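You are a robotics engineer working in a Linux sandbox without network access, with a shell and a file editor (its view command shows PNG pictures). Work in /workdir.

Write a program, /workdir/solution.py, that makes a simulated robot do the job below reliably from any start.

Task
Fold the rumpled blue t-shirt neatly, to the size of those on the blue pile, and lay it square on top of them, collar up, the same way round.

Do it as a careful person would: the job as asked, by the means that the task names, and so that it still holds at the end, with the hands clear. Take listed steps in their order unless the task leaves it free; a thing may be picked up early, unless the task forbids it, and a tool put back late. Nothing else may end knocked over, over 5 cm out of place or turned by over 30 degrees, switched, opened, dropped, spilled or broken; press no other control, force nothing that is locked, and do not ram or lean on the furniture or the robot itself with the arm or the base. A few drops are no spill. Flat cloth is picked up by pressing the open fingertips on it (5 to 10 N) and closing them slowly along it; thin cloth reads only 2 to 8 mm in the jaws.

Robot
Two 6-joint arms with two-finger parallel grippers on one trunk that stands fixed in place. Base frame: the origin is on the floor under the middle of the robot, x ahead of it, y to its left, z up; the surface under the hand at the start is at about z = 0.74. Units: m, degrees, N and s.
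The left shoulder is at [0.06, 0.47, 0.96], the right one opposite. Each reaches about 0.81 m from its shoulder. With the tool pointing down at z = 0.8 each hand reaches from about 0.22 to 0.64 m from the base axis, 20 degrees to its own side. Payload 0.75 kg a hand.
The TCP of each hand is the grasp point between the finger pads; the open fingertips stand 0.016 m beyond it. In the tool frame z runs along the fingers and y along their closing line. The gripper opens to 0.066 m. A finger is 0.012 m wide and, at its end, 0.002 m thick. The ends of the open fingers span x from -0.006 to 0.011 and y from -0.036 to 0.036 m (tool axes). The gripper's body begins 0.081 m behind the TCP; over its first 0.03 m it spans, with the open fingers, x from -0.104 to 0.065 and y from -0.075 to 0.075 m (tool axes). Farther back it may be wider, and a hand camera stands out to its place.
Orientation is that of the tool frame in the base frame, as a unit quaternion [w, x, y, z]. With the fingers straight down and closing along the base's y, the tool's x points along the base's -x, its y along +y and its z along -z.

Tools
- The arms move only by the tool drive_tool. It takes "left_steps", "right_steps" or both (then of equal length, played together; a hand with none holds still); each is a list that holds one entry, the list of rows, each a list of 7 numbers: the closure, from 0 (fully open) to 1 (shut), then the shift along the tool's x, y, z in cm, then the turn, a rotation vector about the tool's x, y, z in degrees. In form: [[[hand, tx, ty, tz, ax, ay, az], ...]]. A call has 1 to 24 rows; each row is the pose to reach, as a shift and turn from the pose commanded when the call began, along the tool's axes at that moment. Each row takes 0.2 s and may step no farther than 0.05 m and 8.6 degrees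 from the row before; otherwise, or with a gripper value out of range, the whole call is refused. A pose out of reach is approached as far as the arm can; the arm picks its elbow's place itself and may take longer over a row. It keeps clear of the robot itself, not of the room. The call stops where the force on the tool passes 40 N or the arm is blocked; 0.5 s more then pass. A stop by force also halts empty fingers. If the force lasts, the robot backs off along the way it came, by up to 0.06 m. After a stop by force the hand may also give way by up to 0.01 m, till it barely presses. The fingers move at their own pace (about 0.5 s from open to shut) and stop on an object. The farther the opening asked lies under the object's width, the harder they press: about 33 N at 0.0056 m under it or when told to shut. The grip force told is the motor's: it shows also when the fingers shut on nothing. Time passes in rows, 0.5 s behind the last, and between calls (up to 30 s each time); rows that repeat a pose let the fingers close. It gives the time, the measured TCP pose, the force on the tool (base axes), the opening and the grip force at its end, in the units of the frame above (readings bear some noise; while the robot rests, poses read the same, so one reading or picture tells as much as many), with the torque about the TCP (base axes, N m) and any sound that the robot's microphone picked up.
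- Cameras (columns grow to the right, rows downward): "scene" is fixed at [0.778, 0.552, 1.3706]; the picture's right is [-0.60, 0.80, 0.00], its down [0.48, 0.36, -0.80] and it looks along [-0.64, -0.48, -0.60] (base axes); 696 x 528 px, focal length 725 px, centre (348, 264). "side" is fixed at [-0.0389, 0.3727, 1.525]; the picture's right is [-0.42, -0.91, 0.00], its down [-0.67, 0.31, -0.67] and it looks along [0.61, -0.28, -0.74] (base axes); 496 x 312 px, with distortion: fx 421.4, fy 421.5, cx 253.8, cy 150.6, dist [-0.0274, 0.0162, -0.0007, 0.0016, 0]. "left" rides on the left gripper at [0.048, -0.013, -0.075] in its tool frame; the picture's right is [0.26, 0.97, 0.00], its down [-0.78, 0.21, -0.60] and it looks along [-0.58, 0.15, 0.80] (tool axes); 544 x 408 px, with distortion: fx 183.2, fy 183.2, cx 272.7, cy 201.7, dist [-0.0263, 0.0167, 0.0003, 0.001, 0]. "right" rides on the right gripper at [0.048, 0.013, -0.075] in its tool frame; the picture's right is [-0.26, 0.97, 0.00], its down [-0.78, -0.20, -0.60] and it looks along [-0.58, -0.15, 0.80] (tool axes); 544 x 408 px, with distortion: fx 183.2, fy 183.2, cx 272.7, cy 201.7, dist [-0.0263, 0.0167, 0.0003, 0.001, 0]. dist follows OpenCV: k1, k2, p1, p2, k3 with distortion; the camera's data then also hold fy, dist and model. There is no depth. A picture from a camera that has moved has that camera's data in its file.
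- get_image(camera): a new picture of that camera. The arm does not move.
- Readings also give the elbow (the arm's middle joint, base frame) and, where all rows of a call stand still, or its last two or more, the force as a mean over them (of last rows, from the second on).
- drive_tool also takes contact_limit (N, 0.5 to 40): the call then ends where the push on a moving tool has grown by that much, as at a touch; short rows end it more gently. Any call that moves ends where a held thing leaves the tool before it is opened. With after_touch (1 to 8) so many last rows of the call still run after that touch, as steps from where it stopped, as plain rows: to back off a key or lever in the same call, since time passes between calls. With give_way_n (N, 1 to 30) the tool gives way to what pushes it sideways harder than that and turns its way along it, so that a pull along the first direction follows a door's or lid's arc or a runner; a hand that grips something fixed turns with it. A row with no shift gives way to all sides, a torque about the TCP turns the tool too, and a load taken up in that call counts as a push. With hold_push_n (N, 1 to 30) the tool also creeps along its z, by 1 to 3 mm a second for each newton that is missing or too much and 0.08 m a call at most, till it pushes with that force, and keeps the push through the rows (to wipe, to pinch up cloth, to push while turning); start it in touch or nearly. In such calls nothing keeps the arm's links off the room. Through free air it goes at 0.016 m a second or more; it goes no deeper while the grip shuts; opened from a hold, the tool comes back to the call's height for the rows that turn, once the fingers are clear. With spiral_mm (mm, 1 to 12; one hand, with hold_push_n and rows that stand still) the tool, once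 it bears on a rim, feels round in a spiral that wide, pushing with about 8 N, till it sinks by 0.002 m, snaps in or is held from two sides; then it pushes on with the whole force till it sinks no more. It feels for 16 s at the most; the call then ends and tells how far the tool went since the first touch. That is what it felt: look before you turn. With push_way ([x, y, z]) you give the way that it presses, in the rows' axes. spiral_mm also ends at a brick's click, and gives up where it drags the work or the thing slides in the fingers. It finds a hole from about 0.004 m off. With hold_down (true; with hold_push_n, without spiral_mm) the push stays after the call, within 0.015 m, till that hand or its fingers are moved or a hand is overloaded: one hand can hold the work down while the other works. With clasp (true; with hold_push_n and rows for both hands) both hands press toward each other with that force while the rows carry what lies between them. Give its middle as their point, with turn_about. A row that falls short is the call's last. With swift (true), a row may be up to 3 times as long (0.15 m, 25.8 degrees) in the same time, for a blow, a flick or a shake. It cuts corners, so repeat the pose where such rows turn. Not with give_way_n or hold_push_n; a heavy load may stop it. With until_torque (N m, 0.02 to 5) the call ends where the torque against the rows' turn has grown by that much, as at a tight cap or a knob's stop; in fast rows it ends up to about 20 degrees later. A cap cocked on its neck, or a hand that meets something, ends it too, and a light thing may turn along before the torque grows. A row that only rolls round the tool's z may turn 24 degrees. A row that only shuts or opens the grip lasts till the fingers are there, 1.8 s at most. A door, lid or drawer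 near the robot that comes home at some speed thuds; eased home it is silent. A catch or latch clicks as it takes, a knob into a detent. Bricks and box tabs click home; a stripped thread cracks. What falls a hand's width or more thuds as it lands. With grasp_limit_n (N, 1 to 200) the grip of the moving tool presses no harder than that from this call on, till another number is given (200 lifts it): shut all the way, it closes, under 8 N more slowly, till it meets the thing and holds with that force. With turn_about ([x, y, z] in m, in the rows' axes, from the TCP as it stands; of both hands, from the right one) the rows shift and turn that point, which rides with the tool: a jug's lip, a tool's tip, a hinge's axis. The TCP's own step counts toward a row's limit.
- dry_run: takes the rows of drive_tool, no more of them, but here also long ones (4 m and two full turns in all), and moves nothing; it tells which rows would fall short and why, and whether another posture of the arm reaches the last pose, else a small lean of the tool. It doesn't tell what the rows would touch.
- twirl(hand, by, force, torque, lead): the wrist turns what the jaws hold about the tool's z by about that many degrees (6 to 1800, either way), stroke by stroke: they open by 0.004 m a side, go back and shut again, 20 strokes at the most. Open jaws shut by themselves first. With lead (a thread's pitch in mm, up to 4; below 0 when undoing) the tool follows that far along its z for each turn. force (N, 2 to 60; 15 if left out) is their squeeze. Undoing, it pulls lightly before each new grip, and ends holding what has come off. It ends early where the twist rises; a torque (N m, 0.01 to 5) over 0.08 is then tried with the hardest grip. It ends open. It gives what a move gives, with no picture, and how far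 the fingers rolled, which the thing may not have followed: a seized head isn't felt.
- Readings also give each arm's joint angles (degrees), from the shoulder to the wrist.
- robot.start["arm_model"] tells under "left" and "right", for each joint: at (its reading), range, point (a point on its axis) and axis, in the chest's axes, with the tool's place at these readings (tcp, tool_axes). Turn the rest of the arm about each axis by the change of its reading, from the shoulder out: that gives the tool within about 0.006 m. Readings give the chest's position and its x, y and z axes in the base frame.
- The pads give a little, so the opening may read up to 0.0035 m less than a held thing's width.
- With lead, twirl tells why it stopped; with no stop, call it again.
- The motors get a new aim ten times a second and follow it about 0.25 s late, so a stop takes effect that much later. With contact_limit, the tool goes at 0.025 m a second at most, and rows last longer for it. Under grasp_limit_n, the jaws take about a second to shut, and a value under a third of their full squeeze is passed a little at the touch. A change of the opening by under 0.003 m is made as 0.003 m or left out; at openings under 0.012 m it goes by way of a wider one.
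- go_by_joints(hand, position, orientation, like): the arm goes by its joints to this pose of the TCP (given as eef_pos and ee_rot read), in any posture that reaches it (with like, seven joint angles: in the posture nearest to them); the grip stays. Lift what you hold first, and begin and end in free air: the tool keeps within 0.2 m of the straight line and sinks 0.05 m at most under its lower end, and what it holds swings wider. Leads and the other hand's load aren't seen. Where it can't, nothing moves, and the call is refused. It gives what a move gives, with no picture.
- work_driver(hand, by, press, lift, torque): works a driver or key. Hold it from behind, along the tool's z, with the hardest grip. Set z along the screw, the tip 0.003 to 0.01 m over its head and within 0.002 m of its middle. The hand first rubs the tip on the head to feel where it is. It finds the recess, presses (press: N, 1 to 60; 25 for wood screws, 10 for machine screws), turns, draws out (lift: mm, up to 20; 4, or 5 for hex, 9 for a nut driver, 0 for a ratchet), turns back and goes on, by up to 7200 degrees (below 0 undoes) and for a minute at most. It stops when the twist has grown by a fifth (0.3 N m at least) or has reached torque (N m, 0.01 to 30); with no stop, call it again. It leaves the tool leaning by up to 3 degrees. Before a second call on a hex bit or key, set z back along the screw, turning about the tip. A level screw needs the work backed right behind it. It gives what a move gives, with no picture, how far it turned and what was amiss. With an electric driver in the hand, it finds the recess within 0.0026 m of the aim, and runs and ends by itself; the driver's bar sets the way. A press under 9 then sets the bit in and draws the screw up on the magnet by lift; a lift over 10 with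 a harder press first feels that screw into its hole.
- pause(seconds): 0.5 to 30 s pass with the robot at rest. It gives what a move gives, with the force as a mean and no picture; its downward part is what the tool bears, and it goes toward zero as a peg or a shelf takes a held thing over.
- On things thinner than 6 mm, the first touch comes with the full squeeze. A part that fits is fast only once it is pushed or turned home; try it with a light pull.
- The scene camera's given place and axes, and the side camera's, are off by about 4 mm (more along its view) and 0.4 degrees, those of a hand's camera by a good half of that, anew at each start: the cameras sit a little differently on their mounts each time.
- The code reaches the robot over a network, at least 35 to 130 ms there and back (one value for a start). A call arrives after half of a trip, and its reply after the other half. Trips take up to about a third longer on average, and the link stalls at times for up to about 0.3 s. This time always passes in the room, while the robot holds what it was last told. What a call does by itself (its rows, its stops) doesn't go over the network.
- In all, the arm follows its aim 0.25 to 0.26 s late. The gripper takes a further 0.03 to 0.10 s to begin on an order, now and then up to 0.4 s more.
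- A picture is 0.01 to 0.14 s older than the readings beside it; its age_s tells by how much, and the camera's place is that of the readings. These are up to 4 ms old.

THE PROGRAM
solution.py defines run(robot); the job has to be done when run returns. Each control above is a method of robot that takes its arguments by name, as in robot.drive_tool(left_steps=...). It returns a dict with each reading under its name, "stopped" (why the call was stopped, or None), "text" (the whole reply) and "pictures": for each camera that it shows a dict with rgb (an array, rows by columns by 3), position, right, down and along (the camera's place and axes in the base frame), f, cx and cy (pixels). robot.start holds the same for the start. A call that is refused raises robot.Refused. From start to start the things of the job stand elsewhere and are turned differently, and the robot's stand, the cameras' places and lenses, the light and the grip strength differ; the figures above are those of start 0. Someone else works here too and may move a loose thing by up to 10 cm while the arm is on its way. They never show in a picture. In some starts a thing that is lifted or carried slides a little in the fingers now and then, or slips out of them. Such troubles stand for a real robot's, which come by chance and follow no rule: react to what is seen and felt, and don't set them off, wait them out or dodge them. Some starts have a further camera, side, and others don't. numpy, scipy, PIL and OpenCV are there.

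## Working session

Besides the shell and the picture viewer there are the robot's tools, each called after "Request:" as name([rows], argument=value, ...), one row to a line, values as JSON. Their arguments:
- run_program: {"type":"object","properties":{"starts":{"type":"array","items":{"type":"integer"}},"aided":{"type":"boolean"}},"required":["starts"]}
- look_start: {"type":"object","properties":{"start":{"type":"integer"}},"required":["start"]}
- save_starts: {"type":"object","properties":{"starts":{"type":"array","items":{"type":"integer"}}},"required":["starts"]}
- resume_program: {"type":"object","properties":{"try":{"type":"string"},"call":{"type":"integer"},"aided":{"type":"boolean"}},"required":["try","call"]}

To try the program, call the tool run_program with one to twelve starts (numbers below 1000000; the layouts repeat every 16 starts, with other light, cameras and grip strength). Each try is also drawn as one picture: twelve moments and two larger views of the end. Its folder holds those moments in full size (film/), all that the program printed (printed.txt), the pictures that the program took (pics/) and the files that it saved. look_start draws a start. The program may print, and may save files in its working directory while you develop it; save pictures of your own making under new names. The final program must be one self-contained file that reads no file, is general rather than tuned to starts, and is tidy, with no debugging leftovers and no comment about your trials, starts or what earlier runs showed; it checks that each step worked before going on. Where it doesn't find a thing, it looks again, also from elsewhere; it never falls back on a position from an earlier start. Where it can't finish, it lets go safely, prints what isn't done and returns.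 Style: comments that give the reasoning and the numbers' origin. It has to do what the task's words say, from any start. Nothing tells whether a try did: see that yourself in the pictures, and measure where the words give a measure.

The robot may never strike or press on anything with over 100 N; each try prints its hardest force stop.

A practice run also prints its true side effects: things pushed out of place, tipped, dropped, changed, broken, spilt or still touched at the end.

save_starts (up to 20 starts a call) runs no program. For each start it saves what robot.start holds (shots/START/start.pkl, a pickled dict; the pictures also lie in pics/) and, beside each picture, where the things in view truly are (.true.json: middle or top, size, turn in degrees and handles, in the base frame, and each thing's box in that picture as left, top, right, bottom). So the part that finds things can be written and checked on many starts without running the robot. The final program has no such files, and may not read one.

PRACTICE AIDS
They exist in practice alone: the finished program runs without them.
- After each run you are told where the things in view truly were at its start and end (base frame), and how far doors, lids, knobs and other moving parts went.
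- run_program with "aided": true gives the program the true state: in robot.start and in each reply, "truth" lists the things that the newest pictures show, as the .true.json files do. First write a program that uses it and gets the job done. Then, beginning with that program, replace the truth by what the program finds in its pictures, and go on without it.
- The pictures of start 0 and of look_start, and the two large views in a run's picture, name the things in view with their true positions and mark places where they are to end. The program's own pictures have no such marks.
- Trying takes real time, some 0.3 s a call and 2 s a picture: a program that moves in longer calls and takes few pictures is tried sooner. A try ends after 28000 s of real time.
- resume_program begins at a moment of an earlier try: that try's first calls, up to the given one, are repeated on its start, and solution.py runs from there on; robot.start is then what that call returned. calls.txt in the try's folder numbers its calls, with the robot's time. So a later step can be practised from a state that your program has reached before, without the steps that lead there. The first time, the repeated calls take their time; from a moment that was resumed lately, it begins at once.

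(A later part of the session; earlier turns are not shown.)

View /workdir/dev/v.png

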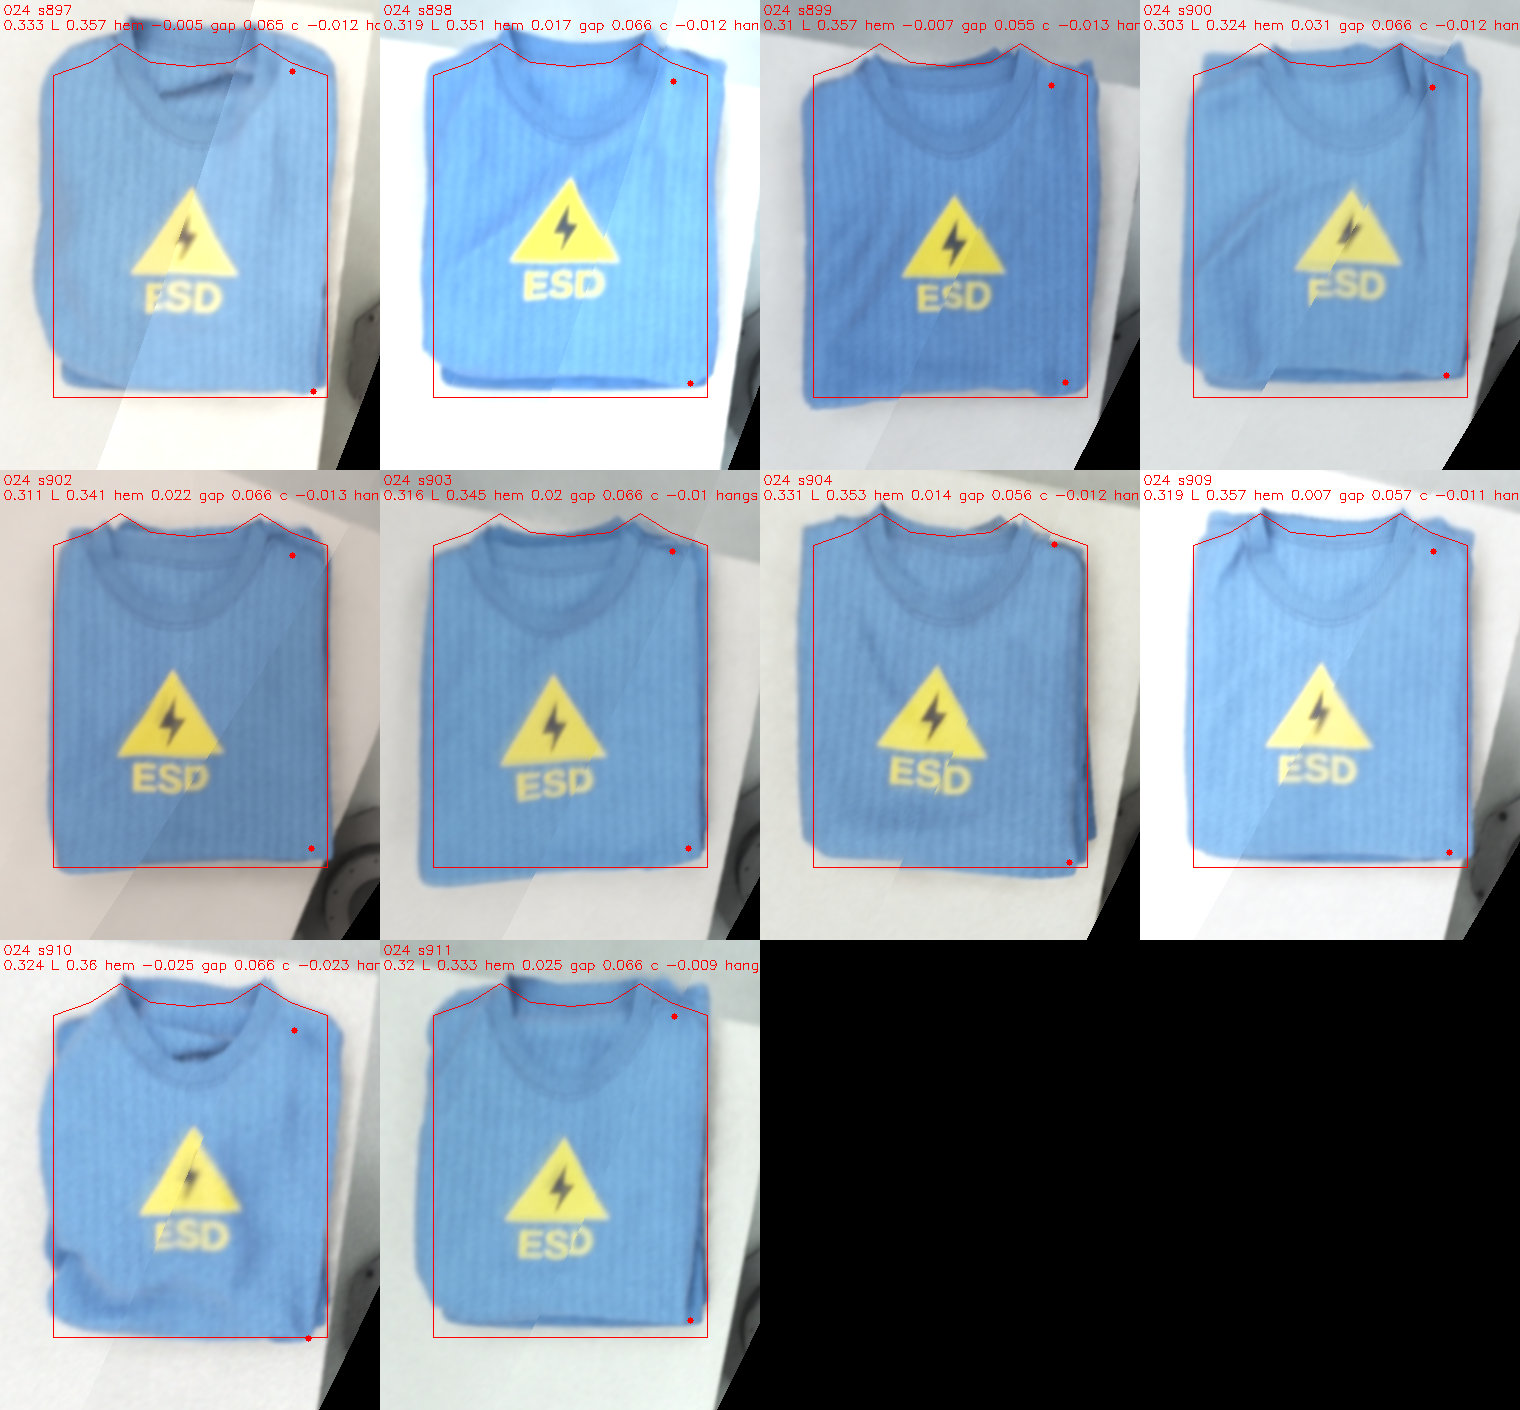

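```bash
cd /workdir; for s in 906 897 905 910; do echo "== $s"; grep -E "^(span|stack|SETB|laid|pack|pile|push)" runs/024_start$s/dbg.txt | cut -c1-220; cat runs/024_start$s/printed.txt | tail -8; done; wc -l src/*.py
```

```text
== 906
pile None None score 0
SETBACK the pile is not to be seen
pile None None score 0
SETBACK the pile is not to be seen
pile None None score 0
SETBACK the pile is not to be seen
pile None None score 0
SETBACK the pile is not to be seen
Setback: the pile is not to be seen
Setback: the pile is not to be seen
Setback: the pile is not to be seen
Setback: the pile is not to be seen
Not done with the shirt: it is not on the pile
== 897
pile [ 0.511 -0.354] 1.5 score 0.88775665
pack foot [0.392 0.173] -4.0 0.38810626 width 0.494 collar [ 0.323 -0.026] 3.5 clear 0.04857892 hem -0.083 -0.072 foot [-0.003, 0.04, 0.04, -0.005, -0.001]
pile [ 0.511 -0.354] 1.5 score 0.8795564
pack foot [0.316 0.215] -1.0 0.890677 width 0.485 collar [0.337 0.01 ] -0.5 clear 0.3876797 hem 0.019 0.02 foot [0.004, -0.0, -0.0, 0.002, 0.002]
push (array([0.1  , 0.137]), array([ 0., -1.]), 0.06) goal [ 0.466 -0.315] -79.0 limit -0.132
pile [ 0.494 -0.423] -22.48 score 0.78994215
push (array([-0.075, -0.137]), array([0., 1.]), 0.07999999999999999) goal [ 0.466 -0.315] -79.0 limit -0.132
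pile [ 0.532 -0.37 ] -42.961 score 0.88263637
push (array([ 0.075, -0.137]), array([0., 1.]), 0.02) goal [ 0.466 -0.315] -79.0 limit -0.132
pile [ 0.537 -0.364] -40.09 score 0.8809099
push (array([ 0.184, -0.06 ]), array([-1.,  0.]), 0.06999999999999999) goal [ 0.466 -0.315] -79.0 limit -0.132
pile [ 0.493 -0.312] -58.527 score 0.8432096
push (array([-0.1  , -0.137]), array([0., 1.]), 0.02) goal [ 0.466 -0.315] -79.0 limit -0.132
pile [ 0.506 -0.306] -64.853 score 0.81634
push (array([0.1  , 0.137]), array([ 0., -1.]), 0.039999999999999994) goal [ 0.466 -0.315] -79.0 limit -0.132
pile [ 0.447 -0.314] -83.507 score 0.8881332
push None goal [ 0.466 -0.315] -79.0 limit -0.132
pile [ 0.447 -0.314] -83.507 score 0.88624287
pack foot [0.317 0.215] -1.0 0.8928667 width 0.485 collar [0.337 0.01 ] -0.5 clear 0.37359616 hem 0.019 0.02 foot [0.006, 0.001, -0.001, 0.002, 0.001]
pile [ 0.447 -0.316] -83.007 score 0.74396306
pack foot [0.36  0.181] -23.0 0.9159194 width 0.48 collar [0.357 0.012] 1.5 clear 0.32117584 hem -0.005 0.01 foot [0.003, -0.0, -0.001, 0.001, 0.002]
span 0.333 L 0.357 hem -0.005 gap 0.065 c -0.012 hangs 1
laid on [ 0.447 -0.316] -83.007
stack [-0.008  0.006] -4.5 0.55170584 overhang 0.023
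push (array([-0.17, -0.09]), array([1., 0.]), 0.06999999999999999) goal [ 0.511 -0.354] 1.5 limit inf
pile [ 0.478 -0.384] -58.853 score 0.48420274
push (array([0.184, 0.09 ]), array([-1.,  0.]), 0.02) goal [ 0.511 -0.354] 1.5 limit inf
pile [ 0.495 -0.406] -51.0 score 0.46635073
push (array([0.184, 0.06 ]), array([-1.,  0.]), 0.03) goal [ 0.511 -0.354] 1.5 limit inf
pile [ 0.495 -0.406] -51.0 score 0.46542612
push (array([0.184, 0.06 ]), array([-1.,  0.]), 0.03) goal [ 0.511 -0.354] 1.5 limit inf
pile [ 0.495 -0.406] -51.0 score 0.46303025
push (array([0.184, 0.06 ]), array([-1.,  0.]), 0.03) goal [ 0.511 -0.354] 1.5 limit inf
pile [ 0.495 -0.406] -50.956 score 0.4691549
push (array([0.184, 0.06 ]), array([-1.,  0.]), 0.03) goal [ 0.511 -0.354] 1.5 limit inf
pile [ 0.494 -0.406] -51.0 score 0.46785453
push (array([0.184, 0.06 ]), array([-1.,  0.]), 0.03) goal [ 0.511 -0.354] 1.5 limit inf
pile [ 0.493 -0.405] -50.956 score 0.46849597
push (array([0.184, 0.06 ]), array([-1.,  0.]), 0.03) goal [ 0.511 -0.354] 1.5 limit inf
pile [ 0.494 -0.407] -51.412 score 0.4665225
push (array([0.184, 0.06 ]), array([-1.,  0.]), 0.03) goal [ 0.511 -0.354] 1.5 limit inf
pile [ 0.493 -0.405] -51.368 score 0.47273788
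SETBACK the pile has not slid to its place
push (array([0.184, 0.06 ]), array([-1.,  0.]), 0.03) goal [ 0.511 -0.354] 1.5 limit inf
pile [ 0.492 -0.406] -51.5 score 0.46956703
push (array([0.184, 0.06 ]), array([-1.,  0.]), 0.03) goal [ 0.511 -0.354] 1.5 limit inf
pile [ 0.493 -0.405] -50.956 score 0.47114012
push (array([0.184, 0.06 ]), array([-1.,  0.]), 0.03) goal [ 0.511 -0.354] 1.5 limit inf
pile [ 0.493 -0.405] -51.0 score 0.4695893
push (array([0.184, 0.06 ]), array([-1.,  0.]), 0.03) goal [ 0.511 -0.354] 1.5 limit inf
pile [ 0.493 -0.406] -51.456 score 0.47011322
push (array([0.184, 0.06 ]), array([-1.,  0.]), 0.03) goal [ 0.511 -0.354] 1.5 limit inf
pile [ 0.493 -0.405] -50.912 score 0.47027433
push (array([0.184, 0.06 ]), array([-1.,  0.]), 0.03) goal [ 0.511 -0.354] 1.5 limit inf
pile [ 0.493 -0.405] -51.0 score 0.4702743
push (array([0.184, 0.06 ]), array([-1.,  0.]), 0.03) goal [ 0.511 -0.354] 1.5 limit inf
pile [ 0.493 -0.405] -50.956 score 0.4700393
push (array([0.184, 0.06 ]), array([-1.,  0.]), 0.03) goal [ 0.511 -0.354] 1.5 limit inf
pile [ 0.493 -0.405] -51.412 score 0.47186774
push (array([0.184, 0.06 ]), array([-1.,  0.]), 0.03) goal [ 0.511 -0.354] 1.5 limit inf
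pile [ 0.493 -0.405] -51.368 score 0.47185713
SETBACK the pile has not slid to its place
stack [-0.046  0.007] -1.5 0.6394172 overhang 0.046
Setback: the pile has not slid to its place
Setback: the pile has not slid to its place
Not done with the shirt: it lies off the middle; it sticks out over the pile
Not done: the pile is not back in its place.
== 905
pile [ 0.458 -0.347] 1.0 score 0.8257253
pack foot [0.362 0.133] 1.0 0.3803584 width 0.494 collar [ 0.329 -0.023] 3.5 clear 0.056125317 hem -0.083 -0.073 foot [-0.002, 0.04, 0.04, -0.004, 0.001]
pile [ 0.458 -0.347] 1.0 score 0.820619
pack foot [0.285 0.241] 0.0 0.90246946 width 0.487 collar [0.343 0.012] 0.0 clear 0.44934604 hem 0.012 0.013 foot [0.005, 0.001, -0.001, 0.001, 0.001]
push (array([0.1  , 0.137]), array([ 0., -1.]), 0.039999999999999994) goal [ 0.445 -0.315] -79.0 limit -0.122
pile [ 0.449 -0.394] -15.154 score 0.7571452
push (array([-0.1  , -0.137]), array([0., 1.]), 0.09) goal [ 0.445 -0.315] -79.0 limit -0.122
pile [ 0.497 -0.322] -47.374 score 0.8371218
push (array([ 0.184, -0.09 ]), array([-1.,  0.]), 0.02) goal [ 0.445 -0.315] -79.0 limit -0.122
pile [ 0.488 -0.308] -51.418 score 0.8225453
push (array([0.1  , 0.137]), array([ 0., -1.]), 0.049999999999999996) goal [ 0.445 -0.315] -79.0 limit -0.122
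pile [ 0.427 -0.336] -71.985 score 0.8717623
push None goal [ 0.445 -0.315] -79.0 limit -0.122
pile [ 0.427 -0.336] -71.985 score 0.87381613
pack foot [0.284 0.241] 0.0 0.9092824 width 0.488 collar [0.343 0.012] 0.0 clear 0.45509675 hem 0.013 0.013 foot [0.008, -0.0, -0.0, -0.0, -0.0]
pile [ 0.427 -0.336] -71.985 score 0.84753627
pack foot [0.34  0.212] -21.5 0.90871376 width 0.49 collar [0.349 0.01 ] 0.5 clear 0.46557358 hem 0.014 0.015 foot [0.006, -0.001, -0.002, 0.0, 0.003]
span 0.317 L 0.349 hem 0.014 gap 0.055 c -0.009 hangs 1
SETBACK the shirt has left the left hand
pile [ 0.427 -0.336] -71.985 score 0.8810912
pack foot [0.306 0.21 ] 11.0 0.32874295 width 0.439 collar [ 0.304 -0.014] -10.0 clear 0.036459185 hem -0.082 -0.035 foot [0.04, 0.04, 0.04, 0.0, 0.007]
push (array([ 0.1  , -0.137]), array([0., 1.]), 0.07999999999999999) goal [ 0.458 -0.347] 1.0 limit inf
pile [ 0.487 -0.296] -43.178 score 0.8570569
push (array([-0.1  ,  0.137]), array([ 0., -1.]), 0.06999999999999999) goal [ 0.458 -0.347] 1.0 limit inf
pile [ 0.45  -0.361] -15.784 score 0.76860505
push (array([ 0.075, -0.137]), array([0., 1.]), 0.03) goal [ 0.458 -0.347] 1.0 limit inf
pile [ 0.454 -0.34 ] -8.979 score 0.82174295
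push (array([ 0.05 , -0.137]), array([0., 1.]), 0.02) goal [ 0.458 -0.347] 1.0 limit inf
pile [ 0.455 -0.33 ] -6.566 score 0.8178972
push (array([-0.1  ,  0.137]), array([ 0., -1.]), 0.02) goal [ 0.458 -0.347] 1.0 limit inf
pile [ 0.459 -0.356] 2.261 score 0.77904314
push None goal [ 0.458 -0.347] 1.0 limit inf
SETBACK the shirt lies too much in a heap to tell its corner and sleeve
pile [ 0.457 -0.356] 2.261 score 0.78967243
pack foot [0.306 0.21 ] 11.0 0.32764018 width 0.439 collar [ 0.306 -0.014] -10.0 clear 0.035310537 hem -0.082 -0.038 foot [0.04, 0.04, 0.04, 0.0, 0.009]
SETBACK the shirt lies too much in a heap to tell its corner and sleeve
pile [ 0.457 -0.356] 2.261 score 0.7853429
pack foot [0.306 0.21 ] 11.0 0.32743776 width 0.439 collar [0.354 0.033] 10.0 clear 0.01634528 hem -0.192 -0.135 foot [0.04, 0.04, 0.04, 0.0, 0.007]
SETBACK the shirt lies too much in a heap to tell its corner and sleeve
Setback: the shirt has left the left hand
Setback: the shirt lies too much in a heap to tell its corner and sleeve
Setback: the shirt lies too much in a heap to tell its corner and sleeve
Setback: the shirt lies too much in a heap to tell its corner and sleeve
Not done with the shirt: it is not on the pile
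== 910
pile [ 0.508 -0.345] 1.0 score 0.8843061
pack foot [0.385 0.154] 3.5 0.39952424 width 0.494 collar [ 0.328 -0.021] 3.5 clear 0.045449708 hem -0.087 -0.076 foot [-0.0, 0.04, 0.04, -0.004, -0.001]
pile [ 0.508 -0.345] 1.0 score 0.8883218
pack foot [0.315 0.211] 3.0 0.9368097 width 0.486 collar [0.355 0.008] -2.0 clear 0.37442777 hem -0.017 -0.0 foot [0.006, -0.001, -0.001, -0.0, 0.0]
push (array([0.1  , 0.137]), array([ 0., -1.]), 0.06) goal [ 0.465 -0.315] -79.0 limit -0.138
pile [ 0.491 -0.412] -22.48 score 0.83349425
push (array([-0.075, -0.137]), array([0., 1.]), 0.07999999999999999) goal [ 0.465 -0.315] -79.0 limit -0.138
pile [ 0.528 -0.348] -43.961 score 0.86387914
push (array([ 0.184, -0.06 ]), array([-1.,  0.]), 0.049999999999999996) goal [ 0.465 -0.315] -79.0 limit -0.138
pile [ 0.496 -0.31 ] -57.201 score 0.8439852
push (array([0.1  , 0.137]), array([ 0., -1.]), 0.039999999999999994) goal [ 0.465 -0.315] -79.0 limit -0.138
pile [ 0.441 -0.332] -74.354 score 0.88897777
push (array([ 0.025, -0.137]), array([0., 1.]), 0.06) goal [ 0.465 -0.315] -79.0 limit -0.138
pile [ 0.489 -0.314] -67.984 score 0.8593364
push (array([0.1  , 0.137]), array([ 0., -1.]), 0.03) goal [ 0.465 -0.315] -79.0 limit -0.138
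pile [ 0.451 -0.324] -81.724 score 0.8976577
push None goal [ 0.465 -0.315] -79.0 limit -0.138
pile [ 0.451 -0.324] -81.724 score 0.89945894
pack foot [0.315 0.211] 3.0 0.9357799 width 0.485 collar [0.355 0.008] -1.5 clear 0.37671152 hem -0.017 -0.003 foot [0.006, -0.002, -0.0, 0.0, 0.001]
pile [ 0.451 -0.324] -81.724 score 0.8493358
pack foot [0.362 0.194] -21.5 0.9517813 width 0.486 collar [0.36  0.022] 2.0 clear 0.46445742 hem -0.025 -0.0 foot [-0.002, -0.0, 0.0, -0.002, -0.002]
span 0.324 L 0.36 hem -0.025 gap 0.066 c -0.023 hangs 1
laid on [ 0.451 -0.324] -81.724
stack [0.002 0.005] 1.5 0.65596014 overhang 0.015
push (array([ 0.1  , -0.137]), array([0., 1.]), 0.09) goal [ 0.508 -0.345] 1.0 limit inf
pile [ 0.52  -0.286] -49.504 score 0.5173586
push (array([ 0.1  , -0.137]), array([0., 1.]), 0.03) goal [ 0.508 -0.345] 1.0 limit inf
pile [ 0.536 -0.27 ] -40.264 score 0.5307884
push (array([-0.1  ,  0.137]), array([ 0., -1.]), 0.09) goal [ 0.508 -0.345] 1.0 limit inf
pile [ 0.512 -0.352] -0.043 score 0.5243923
push None goal [ 0.508 -0.345] 1.0 limit inf
stack [ 0.01  -0.011] 1.5 0.74943346 overhang 0.013
The shirt lies folded on the pile.
  103 src/a_head.py
  203 src/b_arms.py
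  288 src/c_see.py
  131 src/d_pile.py
  353 src/e_job.py
   59 src/z_debug.py
 1137 total
```

```bash
cd /workdir; cat src/d_pile.py
```

```text
# ---------------------------------------------------------------------------------------------- the pile

RUN_UP = 0.04       # the fingers come down so far before the pile, more than the errors of its place and theirs


def shoulder_drop(left):
    return np.interp(np.abs(left), NECKLINE[:, 1], NECKLINE[:, 0])


def neckline(right, left):
    """The outline of collar and shoulders between two distances from the shirt's middle."""
    steps = np.unique(np.clip(np.r_[-NECKLINE[:, 1], NECKLINE[:, 1]], right, left))
    return np.c_[shoulder_drop(steps), steps]


def slid(centre, angle, spot, way, length):
    """Where a push at `spot` along `way` (in the pile's own axes) leaves the pile once its middle has gone `length`.

    A slowly pushed slab turns by the push's moment over the square of its radius of gyration, here 0.121 m.
    """
    turned = np.degrees(length * (spot[..., 0] * way[..., 1] - spot[..., 1] * way[..., 0]) / 0.121 ** 2)
    return centre + spin(way, angle + turned / 2) * (length * np.sinc(turned / 360))[..., None], angle + turned


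class Pile:
    """Keeps track of the pile, and slides it with the right hand's shut fingertips."""

    def __init__(self, arms, eyes):
        self.arms, self.eyes = arms, eyes
        self.frame = None       # its middle, and the way to its collar
        self.home = None        # set while it is pushed out of its place
        self.laden = False      # set once the shirt lies on it
        top = neckline(-PILE_HALF[1], PILE_HALF[1]) + [PILE_HALF[0], 0]
        self.outline = np.r_[top, PILE_HALF * [[-1, 1], [-1, -1]], top[:1]]

    def find(self, views):
        # Seen from aside, its outline lies some 12 mm under its top, or at its top with one more shirt on it.
        plan = self.eyes.plan([view for view in views if view.hand == 'right'], PILE_TOP - 0.012 * (not self.laden))
        frame, score = locate(plan.cloth, [self.outline], self.frame, 0.12, 20) if self.frame else (None, 0)
        if score < 0.6:     # search round each print; on the pile it lies 0.03 m below the middle
            labels, count = ndimage.label(ndimage.binary_dilation(plan.print > 0, iterations=6))
            for label in range(1, count + 1):
                spot = GRID[labels == label].mean(0)
                for angle in (0, 90, 180, -90) if np.sum(labels == label) * CELL ** 2 > 0.005 else ():
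                    found, fit = locate(plan.cloth, [self.outline], Frame(spot + 0.03 * unit(angle), angle), 0.04, 45)
                    if fit > score and found.own(spot)[0] < 0:
                        frame, score = found, fit
        say('pile', frame and frame.origin, frame and frame.angle, 'score', score)  #D
        if score > 0.4:
            self.frame = frame
        elif not self.laden:    # if the shirt hangs over and hides the outline, the reckoning of the pushes has to do
            raise Setback('the pile is not to be seen')

    def covers(self, points):
        return (np.abs(self.frame.own(points)) < PILE_HALF + 0.014).all(-1)

    def is_at(self, goal, slack=1):
        return (np.linalg.norm(self.frame.origin - goal.origin) < 0.022 * slack
                and abs(self.frame.angle - goal.angle) < 7 * slack)

    def best_push(self, goal, left_limit):
        """The first of the three pushes that come nearest to the goal, by a beam search; None if no push helps."""
        # The lowest shirt lies 0.007 m nearer to the collar than the outline. Pushes keep off the corners, where fingers slip.
        faces = [((up, -side * PILE_HALF[1]), (0, side)) for side in (1, -1) for up in np.linspace(-0.10, 0.10, 9)]
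        faces += [((0.007 - end * PILE_HALF[0], left), (end, 0)) for end in (1, -1) for left in np.linspace(-0.09, 0.09, 7)]
        pushes = [(*faces[0], 0)] + [(*face, length) for face in faces for length in np.arange(0.02, 0.10, 0.01)]
        spot, way, length = (np.array(part, float) for part in zip(*pushes))
        corners = self.outline[[0, -4, -3, -2]]
        centres, angles = self.frame.origin[None], np.array([self.frame.angle])
        costs, firsts = np.zeros(1), None
        for _ in range(3):
            total = costs[:, None] + 0.05 * length + 0.007 * (length > 0)
            for share in (0, 0.5, 1):
                centre, angle = slid(centres[:, None], angles[:, None], spot, way, share * length)
                # The fingers stay within reach, off the shirt and over the table, as they could catch on its edge.
                # The pile stays on the table and off the robot.
                tip = centre + spin(spot - RUN_UP * way, angle)
                excess = [np.linalg.norm(tip - SHOULDER['right'][:2], axis=-1) - 0.665, NEAREST_X - tip[..., 0],
                          tip[..., 1] + 0.02 - left_limit, 3 * (self.eyes.table[1, -1] + 0.005 - tip[..., 1])]
                if share:
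                    rim = centre[..., None, :] + spin(corners, angle[..., None])
                    excess += [rim[..., 1].max(-1) - max(left_limit, -0.085), NEAREST_X - 0.05 - rim[..., 0].min(-1),
                               self.eyes.table[1, -1] - 0.05 - rim[..., 1].min(-1)]
                total = total + np.maximum(excess, 0).sum(0) * (length > 0)
            miss = np.hypot(np.linalg.norm(centre - goal.origin, axis=-1), 0.12 * np.radians(angle - goal.angle))
            i, j = np.unravel_index(np.argsort(total + miss, axis=None)[:400], total.shape)
            centres, angles, costs = centre[i, j], angle[i, j], total[i, j]
            firsts = j if firsts is None else np.where(firsts[i], firsts[i], j)
        return (spot[firsts[0]], way[firsts[0]], length[firsts[0]]) if firsts[0] else None

    def push(self, spot, way, length):
        arms, start = self.arms, self.frame
        halfway = Frame(*slid(start.origin, start.angle, spot, way, length / 2))
        flip = 180 * round((bearing('right', halfway.at(*spot)) - halfway.angle - heading(way)) / 180)

        def pose(share, back, z):
            frame = Frame(*slid(start.origin, start.angle, spot, way, share * length))
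            tip, toward = raised(frame.at(*spot - back * way), z), frame.angle + heading(way)
            # Leaning, the fingers touch the lowest shirt only; near the platform the hand has no room for that.
            lean = 15 * (np.clip((tip[0] - NEAREST_X) / 0.06, 0, 1) if unit(toward)[0] > 0.3 else 1)
            return Way(tip, tool(toward + flip, lean, toward), 0)

        arms.move({'right': [arms.clear('right'), pose(0, RUN_UP, TABLE_Z + 0.14)]})
        arms.move({'right': [pose(0, RUN_UP, TABLE_Z + 0.025)]}, 0.02)
        z = TABLE_Z + 0.01 - np.clip(arms.lag('right')[2], -0.01, 0.015)
        short = 0.003 if self.laden else 0.008      # the fingers' thickness, less their lag under the heavier pile
        arms.move({'right': [pose(0, RUN_UP, z)] + [pose(share, short, z) for share in np.linspace(0, 1, 7)]}, 0.015)
        self.frame = Frame(*slid(start.origin, start.angle, spot, way, length))
        # The fingers rise as they draw back: the arm lags, and tips dragged over the table would jam on it.
        arms.move({'right': [pose(1, 0.025, TABLE_Z + 0.035), pose(1, RUN_UP + 0.005, TABLE_Z + 0.06),
                             pose(1, RUN_UP + 0.01, TABLE_Z + 0.14)]}, 0.03)

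    def slide_to(self, goal, left_limit, slack=1):
        """Pushes and looks in turn, keeping to the right of y = left_limit."""
        for _ in range(9):
            push = None if self.is_at(goal, slack) else self.best_push(goal, left_limit)
            say('push', push, 'goal', goal.origin, goal.angle, 'limit', left_limit)  #D
            if not push:
                break
            self.home = self.home or self.frame
            self.push(*push)
            self.find(self.eyes.survey({'right': Eyes.POSTS['right']}))
        if not self.is_at(goal, slack=2):
            raise Setback('the pile has not slid to its place')

    def go_home(self):
        if self.home:
            self.slide_to(self.home, np.inf, slack=0.7)
            self.home = None
```

```bash
cd /workdir; cat src/e_job.py | head -330
```

```text
# --------------------------------------------------------------------------------------------- the shirt

def rumpled_marks(cells):
    """The heading across the rumpled shirt, its far hem corner, and a spot on the sleeve at its other end."""
    along = np.linalg.eigh(np.cov(cells.T))[1][:, 1]
    frame = Frame([0, 0], heading(along * np.sign(along[1])) - 90)
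    far, left = frame.own(cells).T
    # Its far side is nearly straight, and gives the heading better than its bulk does.
    steps = np.arange(left.min() + 0.05, left.max() - 0.05, 0.005)
    slope = theilslopes([far[np.abs(left - step) < 0.003].max() for step in steps], steps)[0]
    yaw = frame.angle - np.degrees(np.arctan(slope)) - 2.2
    shoulder, cuff = extreme(cells, yaw - 123), extreme(cells, yaw - 43)
    return yaw, extreme(cells, yaw + 32), shoulder + 0.25 * (cuff - shoulder)


class Pack:
    """The shirt where it lies folded in half, front up, with the fold (its "foot") toward the robot."""

    def __init__(self, plan, mask):
        lower_edge = np.array([(0.08, 1), (0, 1), (0, -1), (0.08, -1)]) * [1, SHIRT_WIDTH / 2]
        foot, score = locate(plan.cloth, [lower_edge], Frame(GRID[mask].mean(0) - 0.17 * unit(-12), -12), 0.11, 28, depth=0.03)
        self.found = score > 0.6 and (plan.print[mask] > 0).any()
        # Wrinkles make the foot narrower than the shirt. It ends at the first gap; a sleeve may lie beyond that.
        out = np.arange(0.2, 0.256, 0.001)
        left, right = (out[np.argmax(np.r_[read(plan.cloth, foot.at(0.03, side * out[:-1])) < 0, True])] for side in (1, -1))
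        self.frame, self.width = Frame(foot.at(0, (left - right) / 2), foot.angle), min(left + right, SHIRT_WIDTH)
        self.cells = self.frame.own(GRID[mask])
        # The seams tell where the upper layer lies; its outline would not, as the hem reaches as far.
        front, clearness = locate(plan.seams, SEAMS, Frame(self.frame.at(PACK_LENGTH, 0), foot.angle), 0.04, 8, 0.007, True)
        self.open = clearness > 0.23     # about 0.5 with the collar in view, 0.1 while it lies doubled over the print
        self.length, self.middle = self.frame.own(front.origin)
        self.shoulder = self.frame.own(front.at(shoulder_drop(SHOULDER_GRIP), SHOULDER_GRIP))
        # The hem may be hidden at the grip, but it shows on both sides, where the shoulders slope away.
        # Where it is hidden there too, what the upper layer leaves of the shirt's length tells.
        self.hem = np.interp(self.shoulder[1], [-0.2, 0.2], [self.top(-0.2), self.top(0.2)])
        if self.hem < self.shoulder[0] - 0.02:
            self.hem = min(self.hem, SHIRT_LENGTH + 0.004 - self.length)
        say('pack foot', self.frame.origin, foot.angle, score, 'width', self.width, 'collar', np.array([self.length, self.middle]), front.angle - foot.angle, 'clear', clearness, 'hem', self.hem - self.shoulder[0], self.top(self.shoulder[1]) - self.shoulder[0], 'foot', [round(self.fold(u), 3) for u in (0.21, 0.137, 0, -0.137, -0.21)])  #D
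        self.front = front  #D

    def fold(self, left):
        """Where the fold lies, so far to the left of the middle; it is not quite straight."""
        return np.clip(self.cells[np.abs(self.cells[:, 1] - left) < 0.008, 0].min(initial=1), -0.02, 0.04)

    def top(self, left):
        return self.cells[np.abs(self.cells[:, 1] - left) < 0.003, 0].max(initial=0)


# Where and how a hand pinches. A close look corrects the spot by `steer` at the most; that is kept small near
# raised edges, which show shifted in a view from above.
Grip = namedtuple('Grip', 'spot yaw gap lean steer', defaults=(0.045, 0, 0.04))


class Job:
    def __init__(self, robot):
        self.arms = Arms(robot)
        self.eyes = Eyes(self.arms)
        self.pile = Pile(self.arms, self.eyes)
        self.foot_hangs = self.setbacks = 0

    @property
    def edge(self):
        return self.eyes.table[0, -1]

    def pinch(self, plan, grips, rows=2, dip=0):
        """Pinches the cloth with each hand at its grip, and checks by the opening that it is held.

        From close above, the hand's camera shows where the cloth lies against the fingers, whatever the arm's error.
        """
        arms, spots = self.arms, {hand: grip.spot for hand, grip in grips.items()}

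        def over(height):
            ways = {}
            for hand, grip in grips.items():
                tip, axes = raised(spots[hand], TABLE_Z + height), pinching(hand, spots[hand], grip.yaw, grip.lean)
                ways[hand] = [Way(tip, self.eyes.levelled(hand, tip, axes, dip), grip.gap)]
            return ways

        for attempt in range(3):
            arms.move(over(0.09), lean=False)
            arms.move(over(0.035), 0.025, lean=False)
            for hand, grip in grips.items() if attempt == 0 else ():
                shift, agreement = drift(plan, self.eyes.close_up(hand), spots[hand])
                say('pinch', hand, spots[hand], 'shift', shift, 'agree', agreement)  #D
                if agreement < 0.5:
                    raise Setback('the shirt does not lie where it was seen')
                spots[hand] = spots[hand] + shift * min(1, grip.steer / (np.linalg.norm(shift) + 1e-9))
            for height in (0.02, 0.005):
                arms.move(over(height), 0.02, offset=True, lean=False)
            dbg_pic(*grips)  #D
            arms.close_on_table(grips, rows)
            # Under 1 mm, the jaws hold just a shred of the edge; that is put up with only at the last attempt.
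            arms.holding |= {hand for hand in grips if arms.width(hand) >= 0.001 or (attempt == 2 and not arms.empty(hand))}
            grips = {hand: grip for hand, grip in grips.items() if hand not in arms.holding}
            if not grips:
                return
            arms.release({hand: [0, 0] for hand in grips})
        raise Setback('the fingers do not get hold of the cloth')

    def spread_out(self, plan, mask):
        """Lifts the shirt by its far side and draws it out over the table. The right hand keeps the sleeve."""
        arms = self.arms
        yaw, corner, sleeve = rumpled_marks(GRID[mask])
        say('marks', yaw, corner, sleeve, np.linalg.norm(corner - sleeve))  #D
        if not 0.48 < np.linalg.norm(corner - sleeve) < 0.60:       # 0.555 m of cloth lie between the two
            raise Setback('the shirt lies too much in a heap to tell its corner and sleeve')
        corner = corner - spin([0.002, 0.006], yaw)
        self.pinch(plan, {'left': Grip(corner, yaw, 0.05), 'right': Grip(sleeve, yaw - 10, 0.05, steer=0)}, rows=3)
        arms.move({hand: [Way(arms.tip(hand) + [0, 0, 0.1])] for hand in SIDE})
        # It hangs just in front of the table, as there is no height to clear it. The grips are kept 0.555 to 0.58 m apart,
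        # which is taut but does not pull them off. Farther left, the gripper could meet what stands beside the table.
        front, y = self.edge - 0.03, {'left': 0.549, 'right': -0.005}

        def path(**points):
            return {hand: [Way([x, y[hand], z], tool(0)) for x, z in points[hand]] for hand in SIDE}

        lift = path(left=[(0.38, 1.05), (0.33, 1.34), (front, 1.34)], right=[(0.38, 1.07), (0.33, 1.37), (front, 1.37)])
        for way in lift['left'][:2]:        # some slack while the shirt unrumples
            way.tip[1] -= 0.024
        arms.move(lift)
        # The right hand runs out of reach at x = 0.68, so it stays up and draws the collar to 0.30 m from the edge.
        # Each 0.01 m of height takes up as much cloth as 0.008 m of way does.
        height, hem = 0.917 + (self.edge - 0.125) / 0.79, min(self.edge + 0.54, 0.775)
        arms.move(path(left=[(front, 1.09), (self.edge + 0.18, height - 0.135), (hem - 0.07 - 0.79 * (height - 1.02), height - 0.17)],
                       right=[(front, 1.12), (self.edge + 0.2, height - 0.02), (0.667, height)]))
        arms.move(path(left=[(hem, TABLE_Z + 0.035)], right=[(0.677, 0.95)]), 0.03)
        arms.release({'left': [-0.01, 0]})

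    def take_near_shoulder(self):
        """Pinches the free shoulder with the left hand.

        Gives that grip's distance from the shirt's middle, and how much farther out on its sleeve than meant the
        right hand holds: by so much it has drawn the collar short of its place.
        """
        for posts in ([([0.40, 0.33, 1.13], tool(-15)), ([0.36, 0.16, 1.08], tool(-30, 5))],
                      [([0.36, 0.26, 1.16], tool(-25)), ([0.33, 0.12, 1.03], tool(-20, 5))]):
            plan = self.eyes.plan(self.eyes.survey({'left': posts}), CLOTH_Z)
            dbg_pic('scene')  #D
            plan.cloth[self.pile.covers(GRID)] = 0
            frame, score = locate(plan.cloth, [neckline(-0.26, 0.07)], Frame([self.edge + 0.31, -0.03], -90), 0.15, 45)
            say('neckline', frame.origin, frame.angle, score)  #D
            if score > 0.6:
                break
        else:
            raise Setback('the collar has not come to lie open')
        for out in np.arange(0.235, 0.15, -0.005):
            spot = frame.at(shoulder_drop(out) - 0.01, -out)
            if spot[0] > max(NEAREST_X, self.edge + 0.018):
                break
        self.pinch(plan, {'left': Grip(spot, frame.angle + 105)})
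        return out, np.clip(self.edge + 0.302 - frame.origin[0], -0.008, 0.04)

    def fold_in_half(self, out, farther):
        """Hangs the shirt by its shoulders, lays its lower half down toward the robot and its upper half on that."""
        arms = self.arms
        # From the grips to the fold. The hem is to show by 0.01 m at the shoulders, so that a pinch there takes both layers.
        upper = 0.244 + 0.15 * farther
        fold = max(NEAREST_X + 0.015, self.edge + 0.028)
        hem = fold + 0.58 - upper       # the grips hang 0.60 m over the hem, and the fold's bend takes 0.02 m
        # The right hand holds its sleeve about 0.31 m from the middle, where the shirt is shorter. It goes as far left as it
        # can. The hands part 0.01 m more than the cloth is long, as the least slack lets it sag and wrinkle.
        # Held farther out, the sleeve gives slack and lets that side hang lower; the hand makes up for both.
        longer = {'left': 0.003 + 0.4 * (0.235 - out), 'right': -0.037 + 0.4 * farther}
        reached = SHOULDER['right'][1] + np.sqrt(0.68 ** 2 - (hem - 0.087) ** 2)
        y = {'right': max(reached - 0.4 * farther, -0.085)}     # beyond that, the sleeve would lie in the pile's way
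        y['left'] = y['right'] + 0.32 + out + 0.4 * farther
        say('half: fold', fold, 'hem', hem, 'upper', upper, 'y', y, 'far', farther, 'out', out)  #D

        def path(*points):
            """Waypoints from (x, height over the table), each hand's farther from the table along the cloth."""
            return {hand: [Way([x + longer[hand] * max(x - fold, 0) * slant / np.hypot(max(x - fold, 0) * slant, z), y[hand],
                                TABLE_Z + z + longer[hand] * z / np.hypot(max(x - fold, 0) * slant, z)], tool(-90))
                           for x, z, slant in points] for hand in SIDE}

        arms.move({'left': [Way(arms.tip('left') + [0, 0, 0.08])]})
        top = path((0.50, 0.64, 0))
        arms.move({'left': [Way([0.28, 0.13, 1.10], tool(-30)), Way([0.36, y['left'] - 0.08, 1.33], tool(-65))] + top['left'],
                   'right': [Way([0.60, -0.03, 1.15], tool(-30)), Way([0.54, y['right'], 1.31], tool(-65))] + top['right']})
        arms.move(path((hem, 0.64, 0)), 0.015)
        # The hands lead the landing cloth by some 0.04 m; set down from straight above, it would wrinkle.
        arms.follow(path((hem - 0.055, 0.592, 0), (hem - 0.175, 0.47, 0), (fold - 0.04, upper + 0.025, 0)), 0.03)
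        dbg_pic('scene')  #D
        arms.follow(path((fold - 0.035, upper - 0.005, 0), (fold + 0.1, upper - 0.08, 1), (fold + upper - 0.06, 0.09, 1),
                         (fold + upper, 0.025, 1)), 0.03)
        arms.release({hand: [0.02, 0] for hand in SIDE})

    def hang_by_foot(self, plan, pack):
        """Hangs the pack by its fold and lays it down, collar first. The new fold runs through the two grips."""
        arms = self.arms
        wrinkled = (SHIRT_WIDTH - pack.width) / 2
        spots = {hand: pack.frame.at(pack.fold(side * FOOT_GRIP) + FOLD_GRIP, side * (FOOT_GRIP - wrinkled))
                 for hand, side in SIDE.items()}
        self.pinch(plan, {hand: Grip(spots[hand], pack.frame.angle - 90 * side) for hand, side in SIDE.items()})
        self.foot_hangs += 1
        # The hands part by what the wrinkles hold, and by 0.016 m to make up for their lag; the knit gives 2 N for each 0.01 m.
        middle = (arms.tip('left') + arms.tip('right')) / 2
        half = np.linalg.norm(arms.tip('left') - arms.tip('right')) / 2 + wrinkled + 0.008
        # The pack lands turned toward the right hand, and as far from the pile as lets that hand reach its shoulder (0.685 m).
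        angle = -21
        x = max(NEAREST_X, self.edge) - spin([0, -FOOT_GRIP], angle)[0]
        shoulder = Frame([x, 0], angle).at(0.31, -PILE_HALF[1]) - SHOULDER['right'][:2]
        foot = Frame([x, np.sqrt(0.685 ** 2 - shoulder[0] ** 2) - shoulder[1]], angle)

        def held(frame, up, z, eased=0):
            return {hand: Way(raised(frame.at(up, side * (half - eased)), TABLE_Z + z), tool(frame.angle - 90 * side))
                    for hand, side in SIDE.items()}

        def path(*points):
            return both(held(foot, *point) for point in points)

        arms.move({hand: [Way(arms.tip(hand) + [0, 0, 0.06])] for hand in SIDE}, 0.035)
        arms.move(both([held(Frame(middle[:2], pack.frame.angle), 0.12, 0.27), held(foot, 0.30, 0.445), held(foot, 0.385, 0.42)]), 0.035)
        dbg_pic('scene')  #D
        # The hands stay a little farther out than they are high, so that the cloth is drawn along and does not curl under.
        # They ease the stretch before they open, or the fold would snap toward the hand that opens last.
        arms.move(path((0.385, 0.37)), 0.02)
        arms.follow(path((0.332, 0.31), (0.177, 0.175), (0.027, 0.05, 0.002), (0.012, 0.02, 0.005)))
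        arms.release({hand: [0, 0] for hand in SIDE})

    def lay_on_pile(self, plan, pack):
        """Hangs the pack by the line of its right-hand fold and lays it on the pile: left side first, then back over that."""
        arms, pile = self.arms, self.pile.frame
        line, angle, yaw = pack.middle - PILE_HALF[1] - 0.003, pack.frame.angle, {'left': -90, 'right': 70}
        # The right hand closes square to the shoulder's edge and has to hold both layers. Its inner finger starts on both;
        # the outer one stands beyond both, lower by a layer's thickness, and sweeps them in.
        near = np.clip(pack.hem - 0.005, pack.shoulder[0] - 0.035, pack.shoulder[0]) + 0.002
        gap = np.clip(2 * (pack.top(pack.shoulder[1]) + 0.014 - near), 0.05, FULL_GAP)
        spots = {'right': (near, pack.shoulder[1]), 'left': (pack.fold(line) + FOLD_GRIP, line)}
        self.pinch(plan, {'right': Grip(pack.frame.at(*spots['right']), angle + yaw['right'], gap, steer=0.012)}, rows=3, dip=-3)
        self.pinch(plan, {'left': Grip(pack.frame.at(*spots['left']), angle + yaw['left'], lean=12)})
        middle, half = (arms.tip('left') + arms.tip('right')) / 2, np.linalg.norm(arms.tip('left') - arms.tip('right')) / 2
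        # How far the middle between the grips lies above that of the pack.
        centre = (spots['left'][0] + spots['right'][0] - max(pack.length, pack.hem)) / 2 - 0.002
        half += 0.01        # stretched less, the pack hangs cupped and lies down as a dome
        say('span', 2 * half, 'L', pack.length, 'hem', pack.hem - pack.shoulder[0], 'gap', gap, 'c', centre, 'hangs', self.foot_hangs)  #D

        def aloft(*points):
            return {hand: [Way(raised(Frame([x, y], turned).at(-side * half, 0), z), tool(turned + yaw[hand]))
                           for x, y, z, turned in points] for hand, side in SIDE.items()}

        def above(*points):
            """Waypoints from (left of the pile's middle, height over its top, share of the change to the last pose).

            In that pose the stretch is eased, so that the fold does not snap, and the right hand leans out of the way.
            """
            ways = {hand: [] for hand in SIDE}
            for left, z, share in points:
                # High over the pile, both hands keep back as far as the left one needs to reach.
                ups, apart = centre + 0.005 * (1 - share) - np.arange(0, 0.06, 0.002), half - 0.01 * share ** 2
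                reach = np.linalg.norm(raised(pile.at(ups - apart, left), PILE_TOP + z) - SHOULDER['left'], axis=1)
                up = ups[np.argmin(np.maximum(reach, STRETCH - 0.004))]
                ways['left'].append(Way(raised(pile.at(up - apart, left), PILE_TOP + z), tool(pile.angle + yaw['left'])))
                ways['right'].append(Way(raised(pile.at(up + apart, left + 0.007 + 0.011 * share), PILE_TOP + z),
                                         tool(pile.angle + yaw['right'], 30 * share, pile.angle + 90)))
            return ways

        arms.move({hand: [Way(arms.tip(hand) + [0, 0, 0.06])] for hand in SIDE}, 0.03)
        arms.move(aloft((middle[0], middle[1] + 0.01, 1.02, angle), (middle[0], middle[1] + 0.03, 1.14, angle - 10),
                        (0.42, -0.03, 1.31, -45)), 0.03)
        arms.move(above((-0.108, 0.54, 0)), 0.02)
        arms.robot.pause(seconds=1.0)
        dbg_pic('scene', 'left')  #D
        arms.move(above((-0.098, 0.505, 0)), 0.025)
        arms.follow(above((-0.01, 0.415, 0)))
        arms.follow(above((0.07, 0.335, 0), (0.146, 0.25, 0)))
        dbg_pic('scene', 'left')  #D
        arms.follow(above((0.106, 0.183, 0), (0.02, 0.097, 0.33), (-0.067, 0.049, 0.67), (0.015 - PILE_HALF[1], 0.025, 1)))
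        self.pile.laden = True
        arms.release({hand: -0.02 * unit(pile.angle + 90) for hand in SIDE})
        say('laid on', pile.origin, pile.angle)  #D
        arms.move({'left': [Way([0.38, 0.05, 1.02], tool(-40, 10), 0), Way(*Eyes.POSTS['left'][0])]})

    def stack_faults(self):
        """Looks down on the pile and names what is amiss with the shirt on it."""
        pile = self.pile.frame
        posts = [(raised(pile.origin + [ahead, 0], 1.16), tool(0)) for ahead in (-0.1, 0.06)]
        plan = self.eyes.plan(self.eyes.survey({'right': posts}), PILE_TOP + 0.015)
        front, score = locate(plan.print, [PRINT], Frame(pile.at(PILE_HALF[0], 0), pile.angle), 0.1, 20, depth=0.008)
        shift = pile.own(front.at(*PRINT[:3].mean(0))) - PRINT[:3].mean(0) - [PILE_HALF[0], 0]
        overhang = max(((np.abs(pile.own(GRID[mask])) - PILE_HALF).max() for mask in patches(plan.cloth > 0)), default=0)
        say('stack', shift, front.angle - pile.angle, score, 'overhang', overhang)  #D
        checks = {'its front does not show on top': score < 0.3, 'it lies off the middle': np.abs(shift).max() > 0.035,
                  'it lies askew': abs(front.angle - pile.angle) > 8, 'it sticks out over the pile': overhang > 0.04}
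        return [fault for fault, found in checks.items() if found]

    def next_step(self):
        views = self.eyes.survey()
        self.pile.find(views)
        plan = self.eyes.plan(views, CLOTH_Z)
        plan.cloth[self.pile.covers(GRID)] = 0
        masks = patches(plan.cloth > 0)
        if not masks:
            raise Setback('the shirt is not to be seen')
        pack = Pack(plan, masks[0])
        turned = Frame([0.35 + 0.4 * self.edge, -0.315], -79)
        if not pack.found:
            self.pile.go_home()
            self.foot_hangs = 0
            self.spread_out(plan, masks[0])
            self.fold_in_half(*self.take_near_shoulder())
        elif not self.pile.is_at(turned, slack=2):
            self.pile.slide_to(turned, GRID[masks[0]][:, 1].min())
        elif self.foot_hangs < (1 if pack.open else 3):
            self.hang_by_foot(plan, pack)
        else:
            self.lay_on_pile(plan, pack)

    def let_go(self):
        """Lays what the hands still hold down in the middle of the table, and takes them away open."""
        arms = self.arms
        held, arms.holding = arms.holding, set()
        if any(arms.tip(hand)[2] > TABLE_Z + 0.05 for hand in held):
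            middle = np.mean([arms.tip(hand) for hand in held], 0)
            place = np.array([0.45, 0.2 + 0.1 * np.mean([SIDE[hand] for hand in held])])
            with suppress(Setback):
                arms.move({hand: [arms.clear(hand), Way([0.36, 0.5 * SIDE[hand], 1.13], tool(0))] for hand in SIDE if hand not in held})
                arms.move({hand: [Way(raised(place + (arms.tip(hand) - middle)[:2], z),
                                      tool(heading(spin(arms.aim[hand][1][:2, 1], -90)) if len(held) > 1 else 0))
                                  for z in (middle[2], TABLE_Z + 0.05)] for hand in held})
        with suppress(Setback):
            arms.release({hand: [0, 0] for hand in SIDE if hand in held or arms.tip(hand)[2] < TABLE_Z + 0.1})

    def attempt(self, step):
        """Runs a step and gives its result. After a setback, the hands are left empty and clear."""
        try:
            return step()
        except Setback as trouble:
            print('Setback:', trouble)
            say('SETBACK', trouble)  #D
```

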